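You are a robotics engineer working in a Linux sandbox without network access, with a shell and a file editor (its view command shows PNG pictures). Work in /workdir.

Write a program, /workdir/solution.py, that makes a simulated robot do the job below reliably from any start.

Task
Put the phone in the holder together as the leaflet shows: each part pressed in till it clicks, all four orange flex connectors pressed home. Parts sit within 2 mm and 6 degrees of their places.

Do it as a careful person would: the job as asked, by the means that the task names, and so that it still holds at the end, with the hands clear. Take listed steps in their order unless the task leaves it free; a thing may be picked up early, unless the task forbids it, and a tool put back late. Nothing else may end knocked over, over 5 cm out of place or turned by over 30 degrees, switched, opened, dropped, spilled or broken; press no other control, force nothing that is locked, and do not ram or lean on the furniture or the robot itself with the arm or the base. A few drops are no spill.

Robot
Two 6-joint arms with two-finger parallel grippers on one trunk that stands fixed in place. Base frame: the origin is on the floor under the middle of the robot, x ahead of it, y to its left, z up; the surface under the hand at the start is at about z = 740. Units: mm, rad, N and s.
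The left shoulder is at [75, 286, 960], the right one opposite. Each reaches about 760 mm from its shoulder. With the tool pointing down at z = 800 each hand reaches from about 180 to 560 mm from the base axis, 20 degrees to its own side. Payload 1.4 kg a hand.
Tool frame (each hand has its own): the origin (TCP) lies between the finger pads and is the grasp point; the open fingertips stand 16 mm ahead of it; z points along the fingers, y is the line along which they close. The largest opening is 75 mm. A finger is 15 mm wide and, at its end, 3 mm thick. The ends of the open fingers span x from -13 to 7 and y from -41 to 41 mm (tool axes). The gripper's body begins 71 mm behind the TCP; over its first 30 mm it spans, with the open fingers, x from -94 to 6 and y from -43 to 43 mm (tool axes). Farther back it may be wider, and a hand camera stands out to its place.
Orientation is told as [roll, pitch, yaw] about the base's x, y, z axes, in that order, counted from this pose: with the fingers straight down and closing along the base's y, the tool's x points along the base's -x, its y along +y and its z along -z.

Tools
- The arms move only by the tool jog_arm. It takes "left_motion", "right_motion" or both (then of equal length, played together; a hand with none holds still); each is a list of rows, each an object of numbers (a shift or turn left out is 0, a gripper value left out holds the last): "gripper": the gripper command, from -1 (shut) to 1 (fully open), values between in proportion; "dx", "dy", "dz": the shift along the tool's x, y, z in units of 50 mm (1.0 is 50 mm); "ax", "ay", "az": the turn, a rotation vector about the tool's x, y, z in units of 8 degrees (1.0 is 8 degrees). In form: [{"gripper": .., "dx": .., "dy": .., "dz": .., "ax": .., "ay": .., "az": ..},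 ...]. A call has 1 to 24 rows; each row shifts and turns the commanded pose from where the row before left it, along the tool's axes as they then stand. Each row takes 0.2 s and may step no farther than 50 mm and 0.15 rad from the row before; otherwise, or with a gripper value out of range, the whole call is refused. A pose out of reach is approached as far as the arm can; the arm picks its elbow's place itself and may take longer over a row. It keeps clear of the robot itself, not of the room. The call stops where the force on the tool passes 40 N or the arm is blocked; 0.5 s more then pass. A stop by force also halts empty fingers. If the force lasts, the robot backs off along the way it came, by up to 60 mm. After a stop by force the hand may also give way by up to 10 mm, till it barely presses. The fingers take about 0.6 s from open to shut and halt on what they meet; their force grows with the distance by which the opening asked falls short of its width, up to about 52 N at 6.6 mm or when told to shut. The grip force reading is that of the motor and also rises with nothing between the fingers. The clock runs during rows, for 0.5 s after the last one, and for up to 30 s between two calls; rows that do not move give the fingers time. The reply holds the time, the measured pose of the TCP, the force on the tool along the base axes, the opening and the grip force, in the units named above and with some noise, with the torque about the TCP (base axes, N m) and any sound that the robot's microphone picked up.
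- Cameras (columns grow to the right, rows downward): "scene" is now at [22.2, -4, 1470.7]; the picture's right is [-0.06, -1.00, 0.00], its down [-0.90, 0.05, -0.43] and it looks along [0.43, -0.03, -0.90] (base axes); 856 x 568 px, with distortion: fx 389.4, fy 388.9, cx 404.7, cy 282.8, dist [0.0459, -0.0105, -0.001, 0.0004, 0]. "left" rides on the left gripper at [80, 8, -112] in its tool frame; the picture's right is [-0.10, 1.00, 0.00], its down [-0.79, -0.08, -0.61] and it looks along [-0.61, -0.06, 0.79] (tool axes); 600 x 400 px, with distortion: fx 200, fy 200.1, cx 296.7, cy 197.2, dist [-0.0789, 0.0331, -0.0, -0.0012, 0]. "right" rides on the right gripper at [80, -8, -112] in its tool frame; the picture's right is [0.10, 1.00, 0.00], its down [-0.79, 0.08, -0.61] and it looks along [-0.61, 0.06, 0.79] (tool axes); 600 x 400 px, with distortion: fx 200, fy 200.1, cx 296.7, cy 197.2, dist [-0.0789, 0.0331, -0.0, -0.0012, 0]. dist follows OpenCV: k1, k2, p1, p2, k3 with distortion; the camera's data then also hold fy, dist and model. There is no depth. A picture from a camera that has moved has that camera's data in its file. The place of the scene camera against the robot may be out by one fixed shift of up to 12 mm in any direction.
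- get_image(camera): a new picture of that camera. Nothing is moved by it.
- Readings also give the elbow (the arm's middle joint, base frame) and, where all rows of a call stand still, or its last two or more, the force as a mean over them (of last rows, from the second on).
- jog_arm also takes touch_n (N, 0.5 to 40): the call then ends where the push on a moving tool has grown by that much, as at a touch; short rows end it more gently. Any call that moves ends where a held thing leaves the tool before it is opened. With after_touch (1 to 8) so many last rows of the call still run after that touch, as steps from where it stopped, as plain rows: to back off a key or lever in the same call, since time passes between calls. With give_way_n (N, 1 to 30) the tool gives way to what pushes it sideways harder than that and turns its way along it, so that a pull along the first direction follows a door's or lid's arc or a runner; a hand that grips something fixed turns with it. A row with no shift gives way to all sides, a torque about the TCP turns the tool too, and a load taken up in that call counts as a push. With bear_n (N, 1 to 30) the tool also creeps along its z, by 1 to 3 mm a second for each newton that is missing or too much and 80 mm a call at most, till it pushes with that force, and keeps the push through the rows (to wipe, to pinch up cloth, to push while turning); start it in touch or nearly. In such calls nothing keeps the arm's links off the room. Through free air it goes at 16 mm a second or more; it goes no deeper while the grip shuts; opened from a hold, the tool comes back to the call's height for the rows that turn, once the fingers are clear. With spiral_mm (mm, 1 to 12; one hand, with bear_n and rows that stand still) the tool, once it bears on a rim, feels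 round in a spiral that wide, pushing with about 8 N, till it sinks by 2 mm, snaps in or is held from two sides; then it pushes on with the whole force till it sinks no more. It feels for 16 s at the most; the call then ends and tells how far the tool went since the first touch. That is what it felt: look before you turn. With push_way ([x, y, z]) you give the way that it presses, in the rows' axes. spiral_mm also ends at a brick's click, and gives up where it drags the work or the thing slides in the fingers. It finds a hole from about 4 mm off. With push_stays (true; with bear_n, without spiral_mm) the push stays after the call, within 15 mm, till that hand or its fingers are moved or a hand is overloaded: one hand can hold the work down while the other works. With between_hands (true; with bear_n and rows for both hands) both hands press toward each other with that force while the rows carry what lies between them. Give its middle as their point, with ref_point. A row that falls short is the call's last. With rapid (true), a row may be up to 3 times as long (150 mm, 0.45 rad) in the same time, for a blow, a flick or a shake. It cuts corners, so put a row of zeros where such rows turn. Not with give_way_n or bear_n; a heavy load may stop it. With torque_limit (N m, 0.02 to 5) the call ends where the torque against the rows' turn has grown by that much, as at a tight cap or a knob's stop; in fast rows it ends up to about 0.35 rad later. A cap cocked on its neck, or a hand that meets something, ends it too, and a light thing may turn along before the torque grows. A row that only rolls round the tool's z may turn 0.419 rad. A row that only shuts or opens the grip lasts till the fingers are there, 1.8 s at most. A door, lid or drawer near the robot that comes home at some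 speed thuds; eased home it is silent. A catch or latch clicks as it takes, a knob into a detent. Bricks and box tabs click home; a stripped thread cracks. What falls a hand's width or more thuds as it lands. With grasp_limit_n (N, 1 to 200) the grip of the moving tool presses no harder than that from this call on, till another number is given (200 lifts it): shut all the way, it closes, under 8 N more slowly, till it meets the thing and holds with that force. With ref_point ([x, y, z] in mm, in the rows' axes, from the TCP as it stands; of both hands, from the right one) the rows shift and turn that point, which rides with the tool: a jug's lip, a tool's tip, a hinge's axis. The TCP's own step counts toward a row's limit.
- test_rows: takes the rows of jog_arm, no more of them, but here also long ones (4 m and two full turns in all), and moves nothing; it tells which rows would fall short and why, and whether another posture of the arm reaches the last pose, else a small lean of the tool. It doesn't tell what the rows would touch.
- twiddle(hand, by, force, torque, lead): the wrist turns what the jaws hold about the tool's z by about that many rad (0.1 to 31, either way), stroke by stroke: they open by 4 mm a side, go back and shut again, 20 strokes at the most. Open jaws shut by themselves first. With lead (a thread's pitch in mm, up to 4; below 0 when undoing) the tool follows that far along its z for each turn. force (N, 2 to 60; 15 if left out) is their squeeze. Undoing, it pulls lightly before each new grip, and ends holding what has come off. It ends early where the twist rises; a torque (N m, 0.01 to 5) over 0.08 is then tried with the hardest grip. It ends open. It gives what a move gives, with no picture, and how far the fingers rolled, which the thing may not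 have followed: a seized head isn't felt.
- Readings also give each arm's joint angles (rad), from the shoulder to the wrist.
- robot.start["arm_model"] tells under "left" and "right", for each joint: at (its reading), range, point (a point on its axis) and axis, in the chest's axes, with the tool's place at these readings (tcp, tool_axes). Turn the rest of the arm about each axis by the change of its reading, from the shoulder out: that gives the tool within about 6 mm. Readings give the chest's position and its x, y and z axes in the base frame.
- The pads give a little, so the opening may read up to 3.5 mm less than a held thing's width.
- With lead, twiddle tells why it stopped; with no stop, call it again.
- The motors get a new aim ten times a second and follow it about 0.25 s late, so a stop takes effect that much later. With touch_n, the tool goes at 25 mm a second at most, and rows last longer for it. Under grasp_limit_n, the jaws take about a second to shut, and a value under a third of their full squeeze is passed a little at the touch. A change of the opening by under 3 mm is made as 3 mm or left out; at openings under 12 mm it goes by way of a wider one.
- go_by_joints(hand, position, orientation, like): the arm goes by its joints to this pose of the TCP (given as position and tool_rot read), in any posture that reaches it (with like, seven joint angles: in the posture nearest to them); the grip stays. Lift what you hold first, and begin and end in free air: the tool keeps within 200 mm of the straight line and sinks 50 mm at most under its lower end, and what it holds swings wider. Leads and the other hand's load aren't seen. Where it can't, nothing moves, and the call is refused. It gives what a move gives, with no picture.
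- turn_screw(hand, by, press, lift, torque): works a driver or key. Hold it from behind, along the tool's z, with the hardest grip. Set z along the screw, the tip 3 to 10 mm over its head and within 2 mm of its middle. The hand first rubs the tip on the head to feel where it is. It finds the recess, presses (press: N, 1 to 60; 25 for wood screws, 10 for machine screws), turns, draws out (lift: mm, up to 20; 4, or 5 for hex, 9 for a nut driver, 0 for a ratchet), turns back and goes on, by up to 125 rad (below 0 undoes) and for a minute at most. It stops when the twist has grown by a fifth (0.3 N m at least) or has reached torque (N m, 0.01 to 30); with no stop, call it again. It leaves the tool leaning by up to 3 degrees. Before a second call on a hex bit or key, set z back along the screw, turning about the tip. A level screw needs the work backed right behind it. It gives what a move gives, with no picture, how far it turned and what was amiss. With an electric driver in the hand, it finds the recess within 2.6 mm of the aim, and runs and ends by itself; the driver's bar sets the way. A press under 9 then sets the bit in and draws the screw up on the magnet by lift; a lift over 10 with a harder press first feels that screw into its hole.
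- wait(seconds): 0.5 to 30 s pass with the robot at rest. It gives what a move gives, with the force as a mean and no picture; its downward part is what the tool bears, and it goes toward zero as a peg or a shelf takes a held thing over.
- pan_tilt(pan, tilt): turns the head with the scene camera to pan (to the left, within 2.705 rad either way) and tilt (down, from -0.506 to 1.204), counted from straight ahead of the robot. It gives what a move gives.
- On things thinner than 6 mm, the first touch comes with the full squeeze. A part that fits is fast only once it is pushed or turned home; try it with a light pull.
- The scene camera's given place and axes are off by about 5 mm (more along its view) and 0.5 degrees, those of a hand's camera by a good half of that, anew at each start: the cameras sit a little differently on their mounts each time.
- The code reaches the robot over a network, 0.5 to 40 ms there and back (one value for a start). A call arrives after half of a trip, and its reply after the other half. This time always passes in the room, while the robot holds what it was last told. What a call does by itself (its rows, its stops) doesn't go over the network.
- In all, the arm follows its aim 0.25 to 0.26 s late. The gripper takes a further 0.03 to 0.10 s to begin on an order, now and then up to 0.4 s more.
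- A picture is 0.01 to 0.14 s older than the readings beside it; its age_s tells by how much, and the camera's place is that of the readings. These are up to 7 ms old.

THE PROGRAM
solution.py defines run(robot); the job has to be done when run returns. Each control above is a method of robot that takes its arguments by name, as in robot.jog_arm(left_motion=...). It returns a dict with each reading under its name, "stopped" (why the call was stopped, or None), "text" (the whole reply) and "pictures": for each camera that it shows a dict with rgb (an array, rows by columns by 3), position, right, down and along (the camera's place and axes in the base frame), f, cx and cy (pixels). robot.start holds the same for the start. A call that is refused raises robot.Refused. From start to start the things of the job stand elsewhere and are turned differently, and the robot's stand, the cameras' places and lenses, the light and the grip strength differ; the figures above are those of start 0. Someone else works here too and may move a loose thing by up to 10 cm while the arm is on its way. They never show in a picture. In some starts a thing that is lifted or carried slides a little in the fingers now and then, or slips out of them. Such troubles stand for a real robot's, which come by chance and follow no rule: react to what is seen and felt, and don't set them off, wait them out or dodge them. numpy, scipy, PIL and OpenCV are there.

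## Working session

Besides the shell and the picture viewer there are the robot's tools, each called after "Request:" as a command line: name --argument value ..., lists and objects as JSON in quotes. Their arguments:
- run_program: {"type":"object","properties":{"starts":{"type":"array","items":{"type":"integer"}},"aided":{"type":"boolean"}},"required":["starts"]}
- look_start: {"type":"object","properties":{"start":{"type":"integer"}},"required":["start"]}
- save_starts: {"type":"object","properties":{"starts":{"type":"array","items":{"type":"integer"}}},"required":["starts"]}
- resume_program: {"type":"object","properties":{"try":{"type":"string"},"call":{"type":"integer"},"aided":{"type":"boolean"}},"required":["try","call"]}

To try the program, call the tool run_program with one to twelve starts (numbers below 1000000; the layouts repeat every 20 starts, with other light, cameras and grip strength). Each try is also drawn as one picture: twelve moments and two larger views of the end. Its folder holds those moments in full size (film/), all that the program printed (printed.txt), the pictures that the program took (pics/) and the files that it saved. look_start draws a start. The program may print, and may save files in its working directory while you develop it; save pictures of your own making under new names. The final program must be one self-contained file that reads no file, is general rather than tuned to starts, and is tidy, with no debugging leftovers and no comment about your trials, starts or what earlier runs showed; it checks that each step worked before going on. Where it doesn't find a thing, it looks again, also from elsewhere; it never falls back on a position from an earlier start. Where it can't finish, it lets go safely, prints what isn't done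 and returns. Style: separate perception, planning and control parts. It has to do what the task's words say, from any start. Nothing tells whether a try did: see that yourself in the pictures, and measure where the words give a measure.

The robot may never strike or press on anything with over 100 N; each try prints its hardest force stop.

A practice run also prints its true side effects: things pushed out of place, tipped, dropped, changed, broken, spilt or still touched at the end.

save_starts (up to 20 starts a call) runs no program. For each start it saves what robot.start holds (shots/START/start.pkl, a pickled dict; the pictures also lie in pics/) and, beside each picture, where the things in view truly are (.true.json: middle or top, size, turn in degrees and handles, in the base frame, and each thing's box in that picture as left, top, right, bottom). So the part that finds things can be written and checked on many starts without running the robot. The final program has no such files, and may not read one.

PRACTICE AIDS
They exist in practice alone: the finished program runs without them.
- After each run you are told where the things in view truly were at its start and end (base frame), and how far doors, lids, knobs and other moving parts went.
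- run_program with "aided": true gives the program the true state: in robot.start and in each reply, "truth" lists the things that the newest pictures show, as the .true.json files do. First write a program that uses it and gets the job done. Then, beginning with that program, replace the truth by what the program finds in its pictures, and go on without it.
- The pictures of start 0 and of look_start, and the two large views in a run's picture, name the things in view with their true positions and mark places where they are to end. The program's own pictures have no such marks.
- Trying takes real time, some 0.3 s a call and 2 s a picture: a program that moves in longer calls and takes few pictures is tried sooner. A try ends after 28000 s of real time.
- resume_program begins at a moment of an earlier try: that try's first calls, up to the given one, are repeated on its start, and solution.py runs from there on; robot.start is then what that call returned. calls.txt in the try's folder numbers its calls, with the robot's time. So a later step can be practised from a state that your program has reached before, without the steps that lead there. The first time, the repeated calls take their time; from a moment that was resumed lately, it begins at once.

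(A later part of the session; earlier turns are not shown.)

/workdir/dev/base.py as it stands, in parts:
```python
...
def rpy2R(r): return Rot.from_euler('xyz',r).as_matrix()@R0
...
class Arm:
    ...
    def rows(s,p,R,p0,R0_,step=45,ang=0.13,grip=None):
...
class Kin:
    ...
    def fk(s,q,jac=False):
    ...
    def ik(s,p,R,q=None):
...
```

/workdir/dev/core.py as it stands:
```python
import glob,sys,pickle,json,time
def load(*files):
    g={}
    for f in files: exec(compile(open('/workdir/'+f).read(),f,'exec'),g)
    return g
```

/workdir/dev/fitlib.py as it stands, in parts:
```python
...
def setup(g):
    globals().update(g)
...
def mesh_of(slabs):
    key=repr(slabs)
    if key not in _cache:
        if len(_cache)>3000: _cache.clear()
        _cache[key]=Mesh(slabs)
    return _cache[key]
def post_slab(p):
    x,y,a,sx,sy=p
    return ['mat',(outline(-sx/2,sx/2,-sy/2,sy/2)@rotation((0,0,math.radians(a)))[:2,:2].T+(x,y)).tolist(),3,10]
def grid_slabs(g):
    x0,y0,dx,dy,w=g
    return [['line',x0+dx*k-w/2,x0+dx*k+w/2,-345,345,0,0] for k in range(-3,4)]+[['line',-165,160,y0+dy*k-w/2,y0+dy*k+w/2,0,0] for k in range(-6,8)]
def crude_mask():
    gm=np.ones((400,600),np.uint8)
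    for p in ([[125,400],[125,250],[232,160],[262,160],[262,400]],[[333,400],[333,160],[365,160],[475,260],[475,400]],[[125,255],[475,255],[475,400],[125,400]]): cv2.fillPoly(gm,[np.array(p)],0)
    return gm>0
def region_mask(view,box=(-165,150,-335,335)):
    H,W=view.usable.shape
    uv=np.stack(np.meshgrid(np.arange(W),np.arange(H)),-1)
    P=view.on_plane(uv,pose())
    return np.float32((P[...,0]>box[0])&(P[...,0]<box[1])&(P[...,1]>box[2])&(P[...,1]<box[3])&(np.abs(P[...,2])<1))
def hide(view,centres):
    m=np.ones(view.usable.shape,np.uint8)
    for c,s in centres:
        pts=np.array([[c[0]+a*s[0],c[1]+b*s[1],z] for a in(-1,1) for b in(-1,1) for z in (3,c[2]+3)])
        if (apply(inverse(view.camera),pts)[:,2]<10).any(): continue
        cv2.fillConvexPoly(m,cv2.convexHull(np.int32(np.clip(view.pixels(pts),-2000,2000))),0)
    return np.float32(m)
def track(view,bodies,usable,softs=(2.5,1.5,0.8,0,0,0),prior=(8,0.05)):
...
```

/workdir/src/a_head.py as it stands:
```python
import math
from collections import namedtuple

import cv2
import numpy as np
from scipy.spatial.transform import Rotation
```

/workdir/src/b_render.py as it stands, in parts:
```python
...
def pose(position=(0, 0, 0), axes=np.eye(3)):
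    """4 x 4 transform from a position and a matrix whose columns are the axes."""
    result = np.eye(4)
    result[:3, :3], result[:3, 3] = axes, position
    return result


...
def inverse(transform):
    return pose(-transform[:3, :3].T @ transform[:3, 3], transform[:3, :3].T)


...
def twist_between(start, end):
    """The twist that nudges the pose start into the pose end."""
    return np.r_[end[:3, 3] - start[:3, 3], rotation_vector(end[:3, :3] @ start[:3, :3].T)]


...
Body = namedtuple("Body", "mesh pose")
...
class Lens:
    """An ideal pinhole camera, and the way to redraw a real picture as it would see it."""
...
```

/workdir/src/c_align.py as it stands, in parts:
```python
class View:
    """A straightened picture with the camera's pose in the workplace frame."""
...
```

View /tmp/l.png

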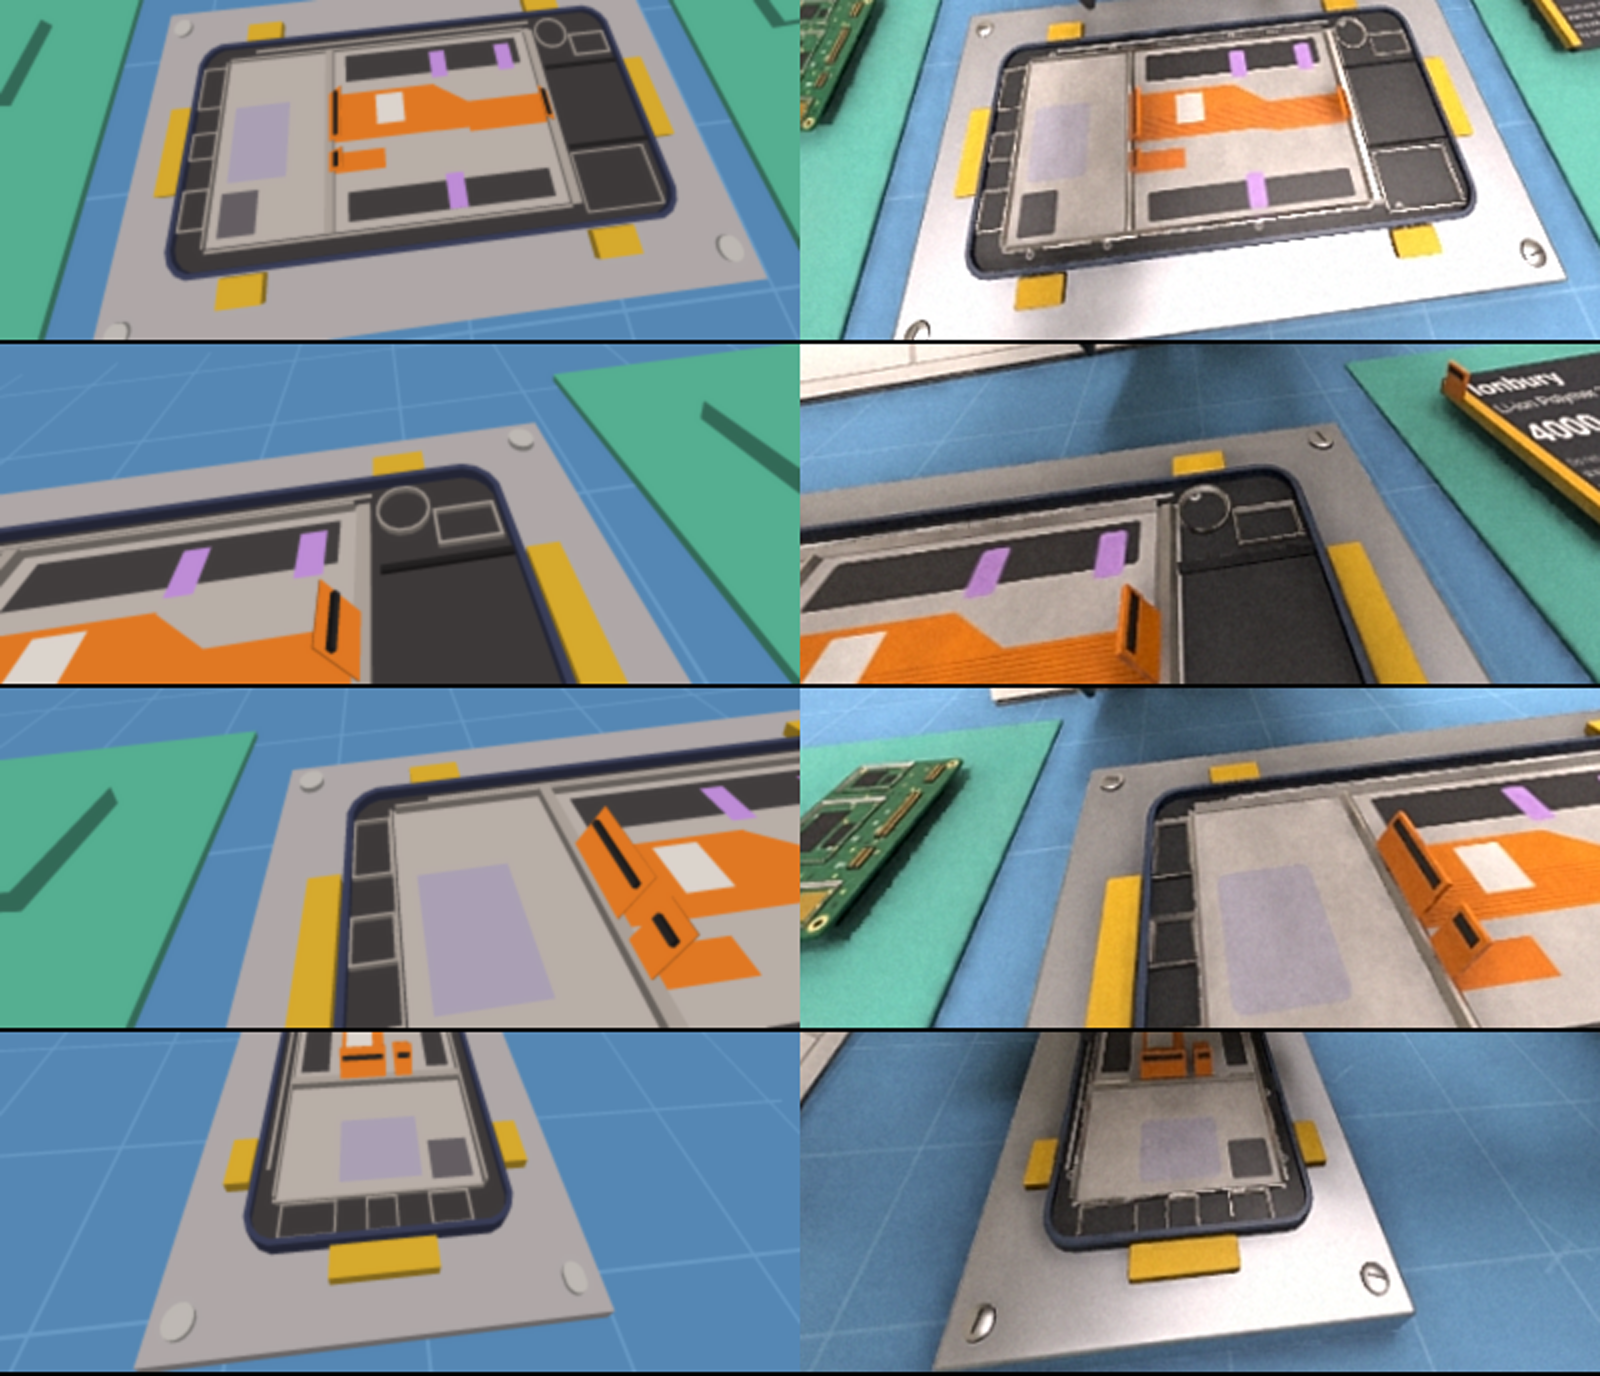

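```bash
cd /workdir/dev && cat > model1.py <<'E'
SIDE_SHADE = 0.6
PIXEL_TRUST = 0.3
PALETTE = dict(
    sheet=(85, 135, 180), line=(103, 153, 196), mat=(85, 175, 145), plate=(170, 164, 165),
    yellow=(215, 170, 45), navy=(58, 62, 88), dark=(58, 55, 55), floor=(182, 173, 167),
    steel=(160, 152, 145), lilac=(190, 140, 215), pale=(170, 160, 180),
    grey=(92, 87, 90), orange=(222, 118, 35), white=(220, 212, 205), black=(36, 34, 34),
    finger=(50, 50, 52))
FLOOR = 16.7
HOLDER = [
    ("plate", -54.8, 54.8, -100.7, 100.7, 3, 13.4),
    ("yellow", 37.5, 44.5, 51, 64.4, 13.4, 17.9), ("yellow", -44.5, -37.5, 51, 64.4, 13.4, 17.9),
    ("yellow", 37.5, 44.5, -64.4, -51, 13.4, 17.9), ("yellow", -44.5, -37.5, -64.4, -51, 13.4, 17.9),
    ("yellow", -13.7, 13.7, 82.4, 89.4, 13.4, 17.9), ("yellow", -13.7, 13.7, -89.4, -82.4, 13.4, 17.9),
    ("navy", -36.8, 36.8, -81.7, 81.7, 13.4, 19.4, 9.4, 1.5),
    ("dark", -36, 36, -81, 81, FLOOR, FLOOR, 9),
    ("floor", -30, 30, -50, 70, FLOOR, FLOOR),
    ("pale", -12.2, 11.9, 46, 65.8, FLOOR, FLOOR), ("grey", -27.3, -15.3, 55, 67, FLOOR, FLOOR),
    ("dark", 17.2, 27.1, -43.1, 24.8, FLOOR, FLOOR), ("dark", -27.3, -19.3, -43.1, 24.8, FLOOR, FLOOR),
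    ("lilac", 15.2, 25.1, -14.2, -8.3, FLOOR, FLOOR), ("lilac", 15.2, 25.1, -40.3, -34.3, FLOOR, FLOOR),
    ("lilac", -27.3, -17.3, -14.2, -8.3, FLOOR, FLOOR),
    ("orange", [(12.4, 30), (-3.7, 30), (-3.7, -19.5), (4.9, -19.5), (12.4, -8.2)], FLOOR, FLOOR),
    ("orange", [(4.9, -15), (-3.7, -15), (-5.1, -22), (-5.1, -47.5), (4.9, -47.5)], FLOOR, FLOOR),
    ("orange", -13.2, -7.2, 11.9, 30, FLOOR, FLOOR), ("white", 0.9, 11.1, 3.8, 13.8, FLOOR, FLOOR),
    ("steel", 29.6, 30.4, -47, 70, FLOOR, 19), ("steel", -30.7, -29.9, -47, 70, FLOOR, 19),
    ("steel", -30, 30, 70.2, 70.9, FLOOR, 18.8), ("steel", -30, 30, 29.6, 32, FLOOR, 19.3),
    ("steel", -30, 30, -50.3, -47.2, FLOOR, 19), ("steel", 32.4, 33.4, -50.5, 60.5, FLOOR, 17),
    ("steel", 12.5, 27.5, 71, 79.7, FLOOR, 17.9, 0, 0.45), ("steel", -4.3, 4.3, 71, 79.7, FLOOR, 17.9, 0, 0.45),
    ("steel", -24.6, -13.2, 71, 79.7, FLOOR, 17.9, 0, 0.45),
    ("steel", 21.1, 33.3, -64.2, -51.8, FLOOR, 18, 6.1, 0.5),
    ("steel", 17.1, 25.8, -78.9, -64.8, FLOOR, 18, 0, 0.5),
    ("steel", -32.9, -15.8, -76.9, -51.6, FLOOR, 18, 0, 0.45),
    ("black", 13.4, 14.4, -80, -52.3, FLOOR, 17.6), ("black", -14.4, -13.4, -80, -52.3, FLOOR, 17.6)]
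LMAT=[['mat',-143.6,94.2,124.5,322.0,0,3]]
RMAT=[['mat',-143.6,94.2,-322.0,-124.5,0,3]]
POSTS=[[-114.5,275,5,6.3,4.2],[-114.2,214.1,-6.5,9.2,4.7],[-114.5,155,8,4.2,4.2],[-61.7,157,7,14,12.6],[-61.7,223.8,-7.5,7.1,11.3],[-61.7,288.2,9.7,8.4,8.4],[-12,225,-5,5.6,5.6],[45,174,-6,40,26],[47,274,-1,52,36],
 [-111.5,-165,11,18,19],[-111.3,-228.4,-7.5,10.6,5.9],[-111.5,-287,0,7,7],[-54.8,-165.9,-6.5,10.3,16.2],[-54.7,-238.3,8.1,4.9,8.1],[42,-183,3,40,53],[42,-287,-4,52,24]]
GRID=[[-10.15,-10.33,49.7,49.8,0.8]]
E
cat > fit6.py <<'E'
from fitlib import *
g=load('src/a_head.py','dev/model1.py','src/b_render.py','src/c_align.py'); globals().update(g); setup(g)
log,_=pickle.load(open('/workdir/dev/set6.pkl','rb'))
_,_,_,_,_,cams,sel,hid,FL,PV=pickle.load(open('/workdir/dev/m2.pkl','rb'))
hid=hid+[((0,28,22),(15,4)),((0,-46,22),(7,4))]
lens=Lens(log[0]['pic']); lens.blur=0.6
bodies=[Body(mesh_of(s),pose()) for s in (HOLDER,LMAT+RMAT+[post_slab(p) for p in POSTS],grid_slabs(GRID[0]))]
res=[]
for i,l in enumerate(log):
    v=View(lens,l['pic']['rgb'],pose((0.3,0,0))@cams[i],crude_mask())
    m=v.usable*region_mask(v)*hide(v,hid); c=v.camera
    H,d=track(v,bodies,m,softs=(3,2.5,1.5,1.5,0.8,0,0,0))
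    res.append((v.camera,H))
    C=np.linalg.inv(H+1e-6*np.eye(6))
    if i%6==0: print(i,twist_between(c,v.camera)[:3].round(2),d[:3].round(2),np.sqrt(np.diag(C)).round(4))
pickle.dump(res,open('/workdir/dev/cams2.pkl','wb'))
E
python3 fit6.py
cat > arm1.py <<'E'
from fitlib import *
g=load('src/a_head.py','dev/model1.py','src/b_render.py','src/c_align.py','dev/base.py'); globals().update(g); setup(g)
log,_=pickle.load(open('/workdir/dev/set6.pkl','rb')); res=pickle.load(open('/workdir/dev/cams2.pkl','rb'))
st=pickle.load(open('/workdir/shots/6/start.pkl','rb'))
np.set_printoptions(linewidth=200,suppress=True)
for side in ('left','right'):
    K=Kin(st['arm_model'][side]); rows=[]
    for i,l in enumerate(log):
        if l['side']!=side or 47<=i<=70 or i in(0,1,2): continue
        s=l['state']; q=np.array(s[side+'_joint angles'])[[0,1,3,4,5,6]]; p=np.array(s[side+'_position']); R=rpy2R(s[side+'_tool_rot'])
        pf,Rf,J=K.fk(q,True)
        q2,_=K.ik(p,R,q)
        pic=l['pic']; u,_,vt=np.linalg.svd(np.array([pic['right'],pic['down'],pic['along']]).T); rc=pose(pic['position'],u@vt)
        mount=inverse(pose(p,R))@rc
        tool=pose((376,150,740))@res[i][0]@inverse(mount)
        e=twist_between(pose(p,R),tool)
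        dq=np.linalg.solve(J,e)
        rows.append((i,q2,J,R,e,p))
        if i%3==0: print(i,(pf-p).round(1),q2.round(2),'e',e[:3].round(1),np.degrees(e[3:]).round(2),'dq',np.degrees(dq).round(2), mount[:3,3].round(1))
    pickle.dump(rows,open(f'/tmp/rows_{side}.pkl','wb'))
E
python3 arm1.py
```

```text
0 [0.19 0.05 1.2 ] [-0.01 -0.01 -0.01] [0.0536 0.0333 0.0369 0.0002 0.0004 0.0002]
6 [ 0.06 -0.    0.05] [-0.01 -0.01  0.  ] [0.0459 0.0255 0.0234 0.0002 0.0003 0.0001]
12 [ 0.22 -0.01  0.01] [ 0.01 -0.   -0.01] [0.0822 0.0394 0.0218 0.0002 0.0004 0.0001]
18 [ 1.77 -0.12  0.7 ] [ 0.33  0.35 -0.1 ] [0.1994 0.1154 0.0742 0.0005 0.0007 0.0005]
24 [ 0.41 -0.01  0.75] [-0.02 -0.   -0.01] [0.0829 0.0399 0.0306 0.0002 0.0004 0.0002]
30 [-0.47  0.07  0.26] [ 0.02 -0.01  0.01] [0.0155 0.0223 0.0182 0.0001 0.0002 0.0001]
36 [-0.14  0.02  0.03] [-0.    0.   -0.01] [0.0215 0.0218 0.0187 0.0001 0.0002 0.0001]
42 [-0.01  0.04 -0.01] [-0.  0.  0.] [0.029  0.0411 0.0247 0.0003 0.0002 0.0001]
48 [ 1.56 -8.18 -4.55] [-0.04 -0.07 -0.1 ] [0.0313 0.0439 0.0362 0.0002 0.0003 0.0002]
54 [-0.58 -3.57  0.92] [-0.09 -0.03 -0.05] [0.0916 0.0854 0.0481 0.0003 0.0006 0.0005]
60 [-0.45 -0.79  1.92] [-0.01 -0.04 -0.02] [0.0381 0.0454 0.0358 0.0002 0.0004 0.0002]
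66 [-0.54  1.36  2.02] [-0.   -0.1  -0.03] [0.0793 0.1025 0.0556 0.0004 0.0008 0.0004]
72 [-0.28 -0.61  1.39] [-0.01 -0.01  0.  ] [0.0226 0.0185 0.0229 0.0001 0.0002 0.0001]
78 [ 0.01 -0.21  0.01] [ 0.    0.01 -0.  ] [1.399e-01 7.800e-02 5.410e-02 2.000e-04 5.000e-04 1.000e-04]
84 [-0.19 -0.86  0.02] [ 0.05 -0.1   0.01] [0.077  0.0671 0.0544 0.0003 0.0004 0.0001]
3 [ 0.4 -0.4  0.3] [0.52 0.63 1.82 0.19 1.84 0.44] e [ 2.8  5.  -5.7] [ 2.32  2.83 -0.99] dq [-0.66  2.48 -4.05  4.7  -0.25 -1.8 ] [  80.7    7.6 -112. ]
6 [-0.2  0.3 -0. ] [0.24 0.63 1.76 0.55 1.62 0.23] e [ 1.5  0.7 -1.6] [ 0.87  3.14 -1.01] dq [-0.08  2.91 -4.71  5.01 -0.12 -1.09] [  80.7    7.4 -111.9]
9 [ 0.2  0.2 -0.1] [0.5  0.89 1.28 0.97 1.58 0.5 ] e [ 6.   7.4 -0.5] [ 1.71  2.44 -0.7 ] dq [-1.    3.59 -6.14  5.49  0.3  -1.7 ] [  80.9    7.7 -111.6]
12 [-0.   0.1 -0.2] [0.21 0.9  1.23 1.19 1.54 0.21] e [ 4.3 -0.2  2. ] [ 0.33  2.83 -0.89] dq [-0.04  4.05 -7.    5.81 -0.09 -0.96] [  80.7    7.7 -111.4]
15 [ 0.2 -0.2  0.1] [0.37 0.62 1.74 0.7  1.69 0.96] e [ 3.8  5.1 -1.1] [ 1.18  2.89 -0.83] dq [-0.84  2.94 -4.67  4.66 -0.08 -1.68] [  80.7    8.2 -111.7]
18 [ 0.3 -0.2  0.1] [-0.25  0.73  1.56  0.79  1.57 -0.24] e [ 0.9 -8.5  0.6] [-0.75  2.64 -0.3 ] dq [ 1.14  2.14 -3.63  4.24 -0.03  0.84] [  80.7    8.2 -111.4]
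21 [-0.1  0.2 -0. ] [-0.04  0.31  2.25  0.54  1.56 -0.05] e [ 2.7 -4.5 -0.2] [-0.66  3.24 -0.9 ] dq [ 0.73  3.2  -3.97  4.03 -0.53 -0.15] [  80.8    7.8 -111.5]
30 [-0.   0.6 -0. ] [ 0.4   0.39  2.27 -0.09  1.79  0.33] e [ 2.5  3.6 -6. ] [ 1.74  2.96 -0.91] dq [-0.68  2.3  -3.41  4.16 -0.49 -1.62] [  80.5    7.8 -111.7]
33 [ 0.5 -0.   0.3] [0.64 0.52 2.04 0.07 1.9  0.54] e [ 4.6  7.1 -6.3] [ 2.67  2.54 -0.96] dq [-1.14  2.3  -3.37  3.96 -0.48 -2.27] [  80.3    7.3 -112.2]
36 [ 0.6 -0.5  0.3] [0.44 0.52 2.05 0.03 1.82 0.38] e [ 2.5  4.9 -6.7] [ 2.01  3.07 -0.77] dq [-0.73  2.46 -3.73  4.51 -0.33 -1.6 ] [  80.8    7.5 -111.7]
39 [ 0.7 -0.1  0.3] [0.24 0.59 1.83 0.47 1.64 0.23] e [ 1.1  0.6 -1.9] [ 0.92  3.12 -0.95] dq [-0.06  2.71 -4.4   4.86 -0.11 -1.02] [  80.5    7.8 -111.3]
42 [ 0.3  0.1 -0. ] [ 0.65  0.59  1.84  0.53  1.34 -0.89] e [ 2.5 10.4 -3.9] [ 2.52  2.27 -0.6 ] dq [-1.18  2.2  -3.02  4.58  0.31 -1.91] [  80.1    7.1 -111.6]
45 [-0.6 -0.  -0.2] [ 0.49  0.54  1.91  0.41  1.47 -0.31] e [ 1.9  6.5 -2.9] [ 1.83  2.7  -0.7 ] dq [-0.85  2.38 -3.63  4.65 -0.1  -1.6 ] [  80.4    7.2 -111.7]
75 [0.8 0.1 0. ] [-0.17  0.5   1.7   1.03  1.58 -0.17] e [ 4.  -5.3  0.5] [-1.28  2.76 -0.66] dq [ 0.65  3.25 -4.37  4.05 -0.81 -0.08] [  80.3    7.7 -111.3]
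78 [-0.   0.1 -0.3] [0.13 0.16 2.03 0.95 1.57 0.12] e [ 3.9 -0.9 -0.6] [-0.02  2.97 -0.8 ] dq [-0.03  3.63 -3.56  2.88 -0.4  -0.83] [  80.5    7.5 -111.5]
81 [ 0.  -0.1 -0.2] [0.12 0.38 2.1  0.66 1.58 0.13] e [ 3.9 -1.5  0.5] [ 0.12  2.95 -0.89] dq [ 0.18  3.18 -4.25  4.01 -0.25 -0.71] [  80.7    7.8 -111.4]
24 [-0.   0.5 -0.2] [0.6  1.04 0.99 1.07 1.59 0.59] e [-0.9 -6.3 -2.1] [-1.95  1.09  0.03] dq [-0.2   1.49 -2.25  2.76  0.98 -0.28] [  79.8   -8.1 -111.8]
27 [-0.4 -0.3 -0.2] [0.57 0.49 1.98 0.64 1.6  0.59] e [-0.1 -5.8 -0.8] [-2.03  1.17 -0.09] dq [-0.29  1.16 -1.47  2.39  1.06 -0.23] [  79.6   -8.1 -111.5]
72 [-0.5  0.4 -0.5] [0.89 1.12 0.89 0.7  1.83 0.53] e [  0.8 -11.2  -8.1] [-2.4   0.86  0.09] dq [-0.56  0.83 -0.31  1.64  0.48 -0.98] [  80.    -8.1 -111.5]
84 [ 0.3 -0.1 -0.2] [0.73 0.43 1.92 0.65 1.7  0.71] e [ 1.1 -8.2 -3.7] [-2.12  1.26  0.05] dq [-0.75  1.38 -1.13  2.    0.61 -0.89] [  79.7   -8.1 -111.3]
87 [-0.2 -0.1 -0.1] [0.73 1.03 0.78 1.4  1.51 0.74] e [ 3.  -7.9 -2.8] [-2.18  0.72 -0.19] dq [-0.56  2.13 -3.2   3.07  1.18 -0.29] [  80.    -8.2 -111.9]
```

```bash
cd /workdir && ls -la . src dev runs && wc -l src/* dev/*.py
```

```text
.:
total 44
drwxr-xr-x  8 agent agent 4096 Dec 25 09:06 .
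drwxr-xr-x 22 root  root  4096 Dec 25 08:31 ..
drwxr-xr-x  2 agent agent 4096 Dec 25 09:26 dev
drwxr-xr-x  2 agent agent 4096 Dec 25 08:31 pics
drwxr-xr-x  9 agent agent 4096 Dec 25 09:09 runs
drwxr-xr-x 22 agent agent 4096 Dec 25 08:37 shots
-rw-r--r--  1 agent agent 4569 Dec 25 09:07 solution.py
drwxr-xr-x  2 agent agent 4096 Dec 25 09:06 src
drwxr-xr-x  3 agent agent 4096 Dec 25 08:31 start0

dev:
total 144044
drwxr-xr-x 2 agent agent     4096 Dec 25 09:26 .
drwxr-xr-x 8 agent agent     4096 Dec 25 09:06 ..
-rw-r--r-- 1 agent agent     1251 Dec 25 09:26 arm1.py
-rw-r--r-- 1 agent agent   456333 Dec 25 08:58 ba.pkl
-rw-r--r-- 1 agent agent     2619 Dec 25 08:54 ba.py
-rw-r--r-- 1 agent agent     2619 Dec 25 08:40 base.py
-rw-r--r-- 1 agent agent    11962 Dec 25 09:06 cams0.pkl
-rw-r--r-- 1 agent agent    43772 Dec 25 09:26 cams2.pkl
-rw-r--r-- 1 agent agent     1781 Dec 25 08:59 comp.py
-rw-r--r-- 1 agent agent      146 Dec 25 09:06 core.py
-rw-r--r-- 1 agent agent      944 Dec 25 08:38 e1.py
-rw-r--r-- 1 agent agent      935 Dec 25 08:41 e2.py
-rw-r--r-- 1 agent agent     1292 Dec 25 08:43 e3.py
-rw-r--r-- 1 agent agent     2655 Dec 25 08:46 e4.py
-rw-r--r-- 1 agent agent     2084 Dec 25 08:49 e5.py
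-rw-r--r-- 1 agent agent     1950 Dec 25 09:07 e6.py
-rw-r--r-- 1 agent agent      836 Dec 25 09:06 fit1.py
-rw-r--r-- 1 agent agent      522 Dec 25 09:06 fit2.py
-rw-r--r-- 1 agent agent     1196 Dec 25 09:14 fit3.py
-rw-r--r-- 1 agent agent     1844 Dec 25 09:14 fit4.py
-rw-r--r-- 1 agent agent     2689 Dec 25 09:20 fit5.py
-rw-r--r-- 1 agent agent      898 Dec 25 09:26 fit6.py
-rw-r--r-- 1 agent agent     6032 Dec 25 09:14 fitlib.py
-rw-r--r-- 1 agent agent     1331 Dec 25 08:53 geo.py
-rw-r--r-- 1 agent agent    47158 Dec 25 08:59 lev.pkl
-rw-r--r-- 1 agent agent      891 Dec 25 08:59 lev.py
-rw-r--r-- 1 agent agent    19596 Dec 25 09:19 m1.pkl
-rw-r--r-- 1 agent agent    24207 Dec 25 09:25 m2.pkl
-rw-r--r-- 1 agent agent     2400 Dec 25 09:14 model0.py
-rw-r--r-- 1 agent agent     2864 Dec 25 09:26 model1.py
-rw-r--r-- 1 agent agent 65437038 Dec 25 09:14 set6.pkl
-rw-r--r-- 1 agent agent 81343483 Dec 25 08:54 sfm.pkl
-rw-r--r-- 1 agent agent     2082 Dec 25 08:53 sfm.py

runs:
total 36
drwxr-xr-x 9 agent agent 4096 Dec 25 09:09 .
drwxr-xr-x 8 agent agent 4096 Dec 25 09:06 ..
drwxr-xr-x 3 agent agent 4096 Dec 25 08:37 002_start1
drwxr-xr-x 4 agent agent 4096 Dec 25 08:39 003_start4
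drwxr-xr-x 4 agent agent 4096 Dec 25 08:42 004_start6
drwxr-xr-x 4 agent agent 4096 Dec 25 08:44 005_start6
drwxr-xr-x 4 agent agent 4096 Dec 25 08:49 006_start6
drwxr-xr-x 4 agent agent 4096 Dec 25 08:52 007_start6
drwxr-xr-x 4 agent agent 4096 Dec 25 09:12 008_start6

src:
total 28
drwxr-xr-x 2 agent agent 4096 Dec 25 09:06 .
drwxr-xr-x 8 agent agent 4096 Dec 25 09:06 ..
-rw-r--r-- 1 agent agent  124 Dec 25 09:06 a_head.py
-rw-r--r-- 1 agent agent 9725 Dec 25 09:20 b_render.py
-rw-r--r-- 1 agent agent 3102 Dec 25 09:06 c_align.py
    7 src/a_head.py
  234 src/b_render.py
   63 src/c_align.py
   20 dev/arm1.py
   43 dev/ba.py
   58 dev/base.py
   32 dev/comp.py
    5 dev/core.py
   17 dev/e1.py
   17 dev/e2.py
   25 dev/e3.py
   61 dev/e4.py
   49 dev/e5.py
   39 dev/e6.py
   15 dev/fit1.py
   11 dev/fit2.py
   21 dev/fit3.py
   28 dev/fit4.py
   44 dev/fit5.py
   16 dev/fit6.py
  102 dev/fitlib.py
   24 dev/geo.py
   14 dev/lev.py
   30 dev/model0.py
   38 dev/model1.py
   40 dev/sfm.py
 1053 total
```

```bash
cd /workdir && cat src/a_head.py src/b_render.py src/c_align.py
```

```text
import math
from collections import namedtuple

import cv2
import numpy as np
from scipy.spatial.transform import Rotation

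# ---------------------------------------------------------------------------
# Geometry
# ---------------------------------------------------------------------------

def rotation(vector):
    """Rotation matrix of a rotation vector."""
    return cv2.Rodrigues(np.asarray(vector, float))[0]


def rotation_vector(matrix):
    return Rotation.from_matrix(matrix).as_rotvec()


def pose(position=(0, 0, 0), axes=np.eye(3)):
    """4 x 4 transform from a position and a matrix whose columns are the axes."""
    result = np.eye(4)
    result[:3, :3], result[:3, 3] = axes, position
    return result


def flat_pose(x, y, z, yaw=0.0):
    return pose((x, y, z), rotation((0, 0, yaw)))


def inverse(transform):
    return pose(-transform[:3, :3].T @ transform[:3, 3], transform[:3, :3].T)


def apply(transform, points):
    return np.asarray(points, float) @ transform[:3, :3].T + transform[:3, 3]


def nudged(transform, twist):
    """The pose shifted by twist[:3] and turned by twist[3:] about its origin (outer axes)."""
    return pose(transform[:3, 3] + twist[:3], rotation(twist[3:]) @ transform[:3, :3])


def twist_between(start, end):
    """The twist that nudges the pose start into the pose end."""
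    return np.r_[end[:3, 3] - start[:3, 3], rotation_vector(end[:3, :3] @ start[:3, :3].T)]


def yaw_of(transform):
    return math.atan2(transform[1, 0] - transform[0, 1], transform[0, 0] + transform[1, 1])


def tilt_of(transform):
    return math.acos(min(1.0, transform[2, 2]))


def wrapped(angle, period=2 * math.pi):
    return (angle + period / 2) % period - period / 2


def unit(vector):
    return np.asarray(vector, float) / (np.linalg.norm(vector) + 1e-12)


def outline(x0, x1, y0, y1, radius=0.0):
    """Counter-clockwise corners of a rectangle, rounded by radius."""
    if not radius:
        return np.array([(x1, y1), (x0, y1), (x0, y0), (x1, y0)], float)
    radius = min(max(radius, 0.01), (x1 - x0) / 2, (y1 - y0) / 2)
    angles = (np.arange(4) + 0.5) * math.pi / 8
    centres = outline(x0 + radius, x1 - radius, y0 + radius, y1 - radius)
    return np.concatenate([
        centre + radius * np.c_[np.cos(angles + k * math.pi / 2), np.sin(angles + k * math.pi / 2)]
        for k, centre in enumerate(centres)])


# ---------------------------------------------------------------------------
# Perception: drawing the models as a camera would see them
# ---------------------------------------------------------------------------

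class Mesh:
    """Coloured quadrilaterals, built from slabs.

    A slab is (colour, x0, x1, y0, y1, z0, z1[, corner radius[, wall]]), or
    (colour, corners, z0, z1) for any convex outline.  A wall makes it a fence.
    """

    def __init__(self, slabs):
        quads, colours = [], []
        for colour, *size in slabs:
            top = np.array(PALETTE[colour] if isinstance(colour, str) else colour, float)
            for quad, is_side in self._faces(size):
                quads.append(quad)
                colours.append(top * SIDE_SHADE if is_side else top)
        self.quads = np.array(quads, float)
        self.colours = np.array(colours)
        diagonals = self.quads[:, 2:] - self.quads[:, :2]
        self.normals = np.cross(diagonals[:, 0], diagonals[:, 1])
        self.levels = self.quads[:, :, 2].mean(1)

    @staticmethod
    def _faces(size):
        hole = None
        if len(size) == 3:
            rim, z0, z1 = np.array(size[0], float), size[1], size[2]
        else:
            x0, x1, y0, y1, z0, z1, radius, wall = (*size, 0, 0)[:8]
            rim = outline(x0, x1, y0, y1, radius)
            if wall:
                hole = outline(x0 + wall, x1 - wall, y0 + wall, y1 - wall,
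                               max(radius - wall, 0.01) if radius else 0)
        count = len(rim)
        heights = np.linspace(z0, z1, math.ceil((z1 - z0) / 1.5) + 1) if z1 > z0 else []
        for loop in [rim] if hole is None else [rim, hole[::-1]]:
            for a, b in zip(loop, np.roll(loop, -1, 0)):
                for low, high in zip(heights, heights[1:]):
                    yield [(*a, low), (*b, low), (*b, high), (*a, high)], True
        if hole is None:
            for k in range(1, count - 1, 2):
                fan = (0, k, k + 1, min(k + 2, count - 1))
                yield [(*rim[i], z1) for i in fan], False
                if z1 > z0:
                    yield [(*rim[i], z0) for i in fan[::-1]], False
        else:
            for k in range(count):
                yield [(*p, z1) for p in (rim[k - 1], rim[k], hole[k], hole[k - 1])], False


Body = namedtuple("Body", "mesh pose")


def clip_near(quad, near=15.0):
    """The piece of a polygon (camera axes) that lies in front of the camera."""
    kept = []
    for a, b in zip(quad, np.roll(quad, -1, 0)):
        if a[2] >= near:
            kept.append(a)
        if (a[2] >= near) != (b[2] >= near):
            kept.append(a + (b - a) * (near - a[2]) / (b[2] - a[2]))
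    return np.array(kept)


def draw(lens, camera, window, bodies, marked=(), fine=4):
    """Picture of the bodies in a window (left, top, right, bottom) of an ideal camera.

    Faces are painted from the lowest up.  The fourth channel tells how much of
    each pixel the bodies listed in marked cover.
    """
    left, top, right, bottom = window
    canvas = np.empty(((bottom - top) * fine, (right - left) * fine, 4), np.uint8)
    cv2.rectangle(canvas, (0, 0), canvas.shape[1::-1], (*PALETTE["sheet"], 0), -1)
    quads, colours, levels = [], [], []
    for body, mark in [(b, 0) for b in bodies] + [(b, 255) for b in marked]:
        mesh = body.mesh
        to_body = inverse(body.pose) @ camera
        facing = np.einsum("ij,ij->i", mesh.normals, to_body[:3, 3] - mesh.quads[:, 0]) > 0
        quads.append((mesh.quads[facing] - to_body[:3, 3]) @ to_body[:3, :3])
        colours.append(np.c_[mesh.colours[facing], np.full(facing.sum(), mark)])
        leaning = 20.0 * (body.pose[2, 2] < 0.995)
        levels.append(mesh.levels[facing] * np.sign(to_body[2, 3]) + body.pose[2, 3] + leaning)
    quads, colours, levels = map(np.concatenate, (quads, colours, levels))

    def to_canvas(points):
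        pixels = (lens.project(points) - (left - 0.5, top - 0.5)) * fine - 0.5
        return np.rint(pixels * 16).astype(np.int32)

    ahead = quads[:, :, 2] >= 15.0
    whole = ahead.all(1)
    corners = to_canvas(np.where(whole[:, None, None], quads, 1.0))
    inside = ((corners.max(1) >= 0) & (corners.min(1) <= np.array(canvas.shape[1::-1]) * 16)).all(1)
    shown = np.flatnonzero(np.where(whole, inside, ahead.any(1)))
    colours = colours.tolist()
    for k in shown[np.argsort(levels[shown].round(3), kind="stable")]:
        polygon = corners[k] if whole[k] else to_canvas(clip_near(quads[k]))
        cv2.fillConvexPoly(canvas, polygon, colours[k], cv2.LINE_8, 4)
    small = cv2.resize(canvas, (right - left, bottom - top), interpolation=cv2.INTER_AREA)
    return small.astype(np.float32)


class Lens:
    """An ideal pinhole camera, and the way to redraw a real picture as it would see it."""

    def __init__(self, picture):
        self.height, self.width = picture["rgb"].shape[:2]
        self.f = float(picture["f"])
        self.centre = np.array([picture["cx"], picture["cy"]], float)
        real = np.array([[self.f, 0, self.centre[0]],
                         [0, picture.get("fy", self.f), self.centre[1]], [0, 0, 1]])
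        ideal = real.copy()
        ideal[1, 1] = self.f
        self.maps = cv2.initUndistortRectifyMap(
            real, np.array(picture.get("dist", np.zeros(5)), float), None, ideal,
            (self.width, self.height), cv2.CV_32FC1)
        self.valid = ((self.maps[0] > 1) & (self.maps[0] < self.width - 2)
                      & (self.maps[1] > 1) & (self.maps[1] < self.height - 2))
        self.blur = 0.8

    def straighten(self, rgb):
        return cv2.remap(np.float32(rgb), *self.maps, cv2.INTER_CUBIC,
                         borderMode=cv2.BORDER_REPLICATE)

    def project(self, points):
        return points[..., :2] / np.maximum(points[..., 2:], 1e-3) * self.f + self.centre

    def rays(self, pixels):
        plane = (np.asarray(pixels, float) - self.centre) / self.f
        return np.concatenate([plane, np.ones_like(plane[..., :1])], -1)

    def window(self, points, margin):
        """Window round points (camera axes), or None where they are out of view."""
        pixels = self.project(points)
        low = np.maximum(np.floor(pixels.min(0) - margin), 0)
        high = np.minimum(np.ceil(pixels.max(0) + margin), (self.width, self.height))
        return tuple(int(v) for v in (*low, *high)) if (high - low > 7).all() else None


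def smooth(image, sigma):
    return cv2.GaussianBlur(image, (0, 0), sigma, borderType=cv2.BORDER_REPLICATE)


def crop(image, window):
    return image[window[1]:window[3], window[0]:window[2]]


def compare(seen, drawn, usable, span):
    """Match a drawing to a picture, letting brightness and contrast vary over span pixels.

    Returns the residual, the local contrast factor and a robust weight.
    """
    weight = usable[..., None]
    total = smooth(usable, span)[..., None] + 1e-4
    seen = seen - smooth(seen * weight, span) / total
    drawn = drawn - smooth(drawn * weight, span) / total
    channels = np.ones((1, 3), np.float32)
    shared = smooth(cv2.transform(seen * drawn, channels) * usable, span)
    own = smooth(cv2.transform(drawn * drawn, channels) * usable, span)
    contrast = np.clip((shared + 30.0) / (own + 30.0), 0.0, 2.5)
    residual = seen - contrast[..., None] * drawn
    misfit = smooth(cv2.transform(residual * residual, channels) * usable, 0.5 * span)
    return residual, contrast, usable / (misfit + 40.0)
class View:
    """A straightened picture with the camera's pose in the workplace frame."""

    def __init__(self, lens, rgb, camera, usable):
        self.lens, self.camera = lens, camera
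        self.image = lens.straighten(rgb)
        self.usable = np.float32(usable & lens.valid)

    def pixels(self, points):
        return self.lens.project(apply(inverse(self.camera), points))

    def on_plane(self, pixels, plane):
        """Where the rays through pixels meet the xy plane of the pose plane."""
        rays = self.lens.rays(pixels) @ self.camera[:3, :3].T
        normal, eye = plane[:3, 2], self.camera[:3, 3]
        slope = rays @ normal
        reach = (plane[:3, 3] - eye) @ normal / np.where(np.abs(slope) < 0.05, -0.05, slope)
        return eye + rays * np.clip(reach, 20.0, 900.0)[..., None]

    def window(self, points, margin):
        return self.lens.window(apply(inverse(self.camera), points), margin)

    def sketch(self, window, bodies, marked=(), soften=0.0, fine=4):
        """The picture and the matching drawing in a window, and the marked share of each pixel."""
        drawing = draw(self.lens, self.camera, window, bodies, marked, fine)
        drawing = smooth(drawing, math.hypot(self.lens.blur, soften))
        seen = crop(self.image, window)
        return (smooth(seen, soften) if soften else seen,
                np.ascontiguousarray(drawing[..., :3]), drawing[..., 3] / 255)


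def pull(view, window, seen, drawn, usable, plane, pivot, span, cell=2):
    """How the picture pulls on what is drawn: normal equations for its twist about pivot.

    The drawn things are taken to lie near the xy plane of the pose plane.
    """
    residual, contrast, weight = compare(seen, drawn, usable, span)
    across = cv2.Scharr(drawn, -1, 1, 0, scale=1 / 32)
    down = cv2.Scharr(drawn, -1, 0, 1, scale=1 / 32)
    channels = np.ones((1, 3), np.float32)
    rows, columns = usable.shape[0] // cell, usable.shape[1] // cell

    def pooled(a, b, factor):
        product = (cv2.transform(a * b, channels) * factor)[:rows * cell, :columns * cell]
        return cv2.resize(product, (columns, rows), interpolation=cv2.INTER_AREA).ravel()

    once = weight * contrast * (cell * cell * PIXEL_TRUST)
    twice = once * contrast
    uu, uv, vv = pooled(across, across, twice), pooled(across, down, twice), pooled(down, down, twice)
    ru, rv = pooled(across, residual, once), pooled(down, residual, once)
    cells = np.flatnonzero(uu + vv > 1e-4)
    pixels = np.c_[cells % columns, cells // columns] * cell + (cell - 1) / 2 + window[:2]
    points = view.on_plane(pixels, plane)
    axes = view.camera[:3, :3]
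    local = (points - view.camera[:3, 3]) @ axes
    flows = []
    for k in (0, 1):
        shift = (axes[:, k] - np.outer(local[:, k] / local[:, 2], axes[:, 2])) * view.lens.f / local[:, 2:]
        flows.append(np.c_[shift, np.cross(points - pivot, shift)])
    ju, jv = flows
    mixed = (ju.T * uv[cells]) @ jv
    matrix = (ju.T * uu[cells]) @ ju + mixed + mixed.T + (jv.T * vv[cells]) @ jv
    return matrix, -(ju.T @ ru[cells] + jv.T @ rv[cells])
```

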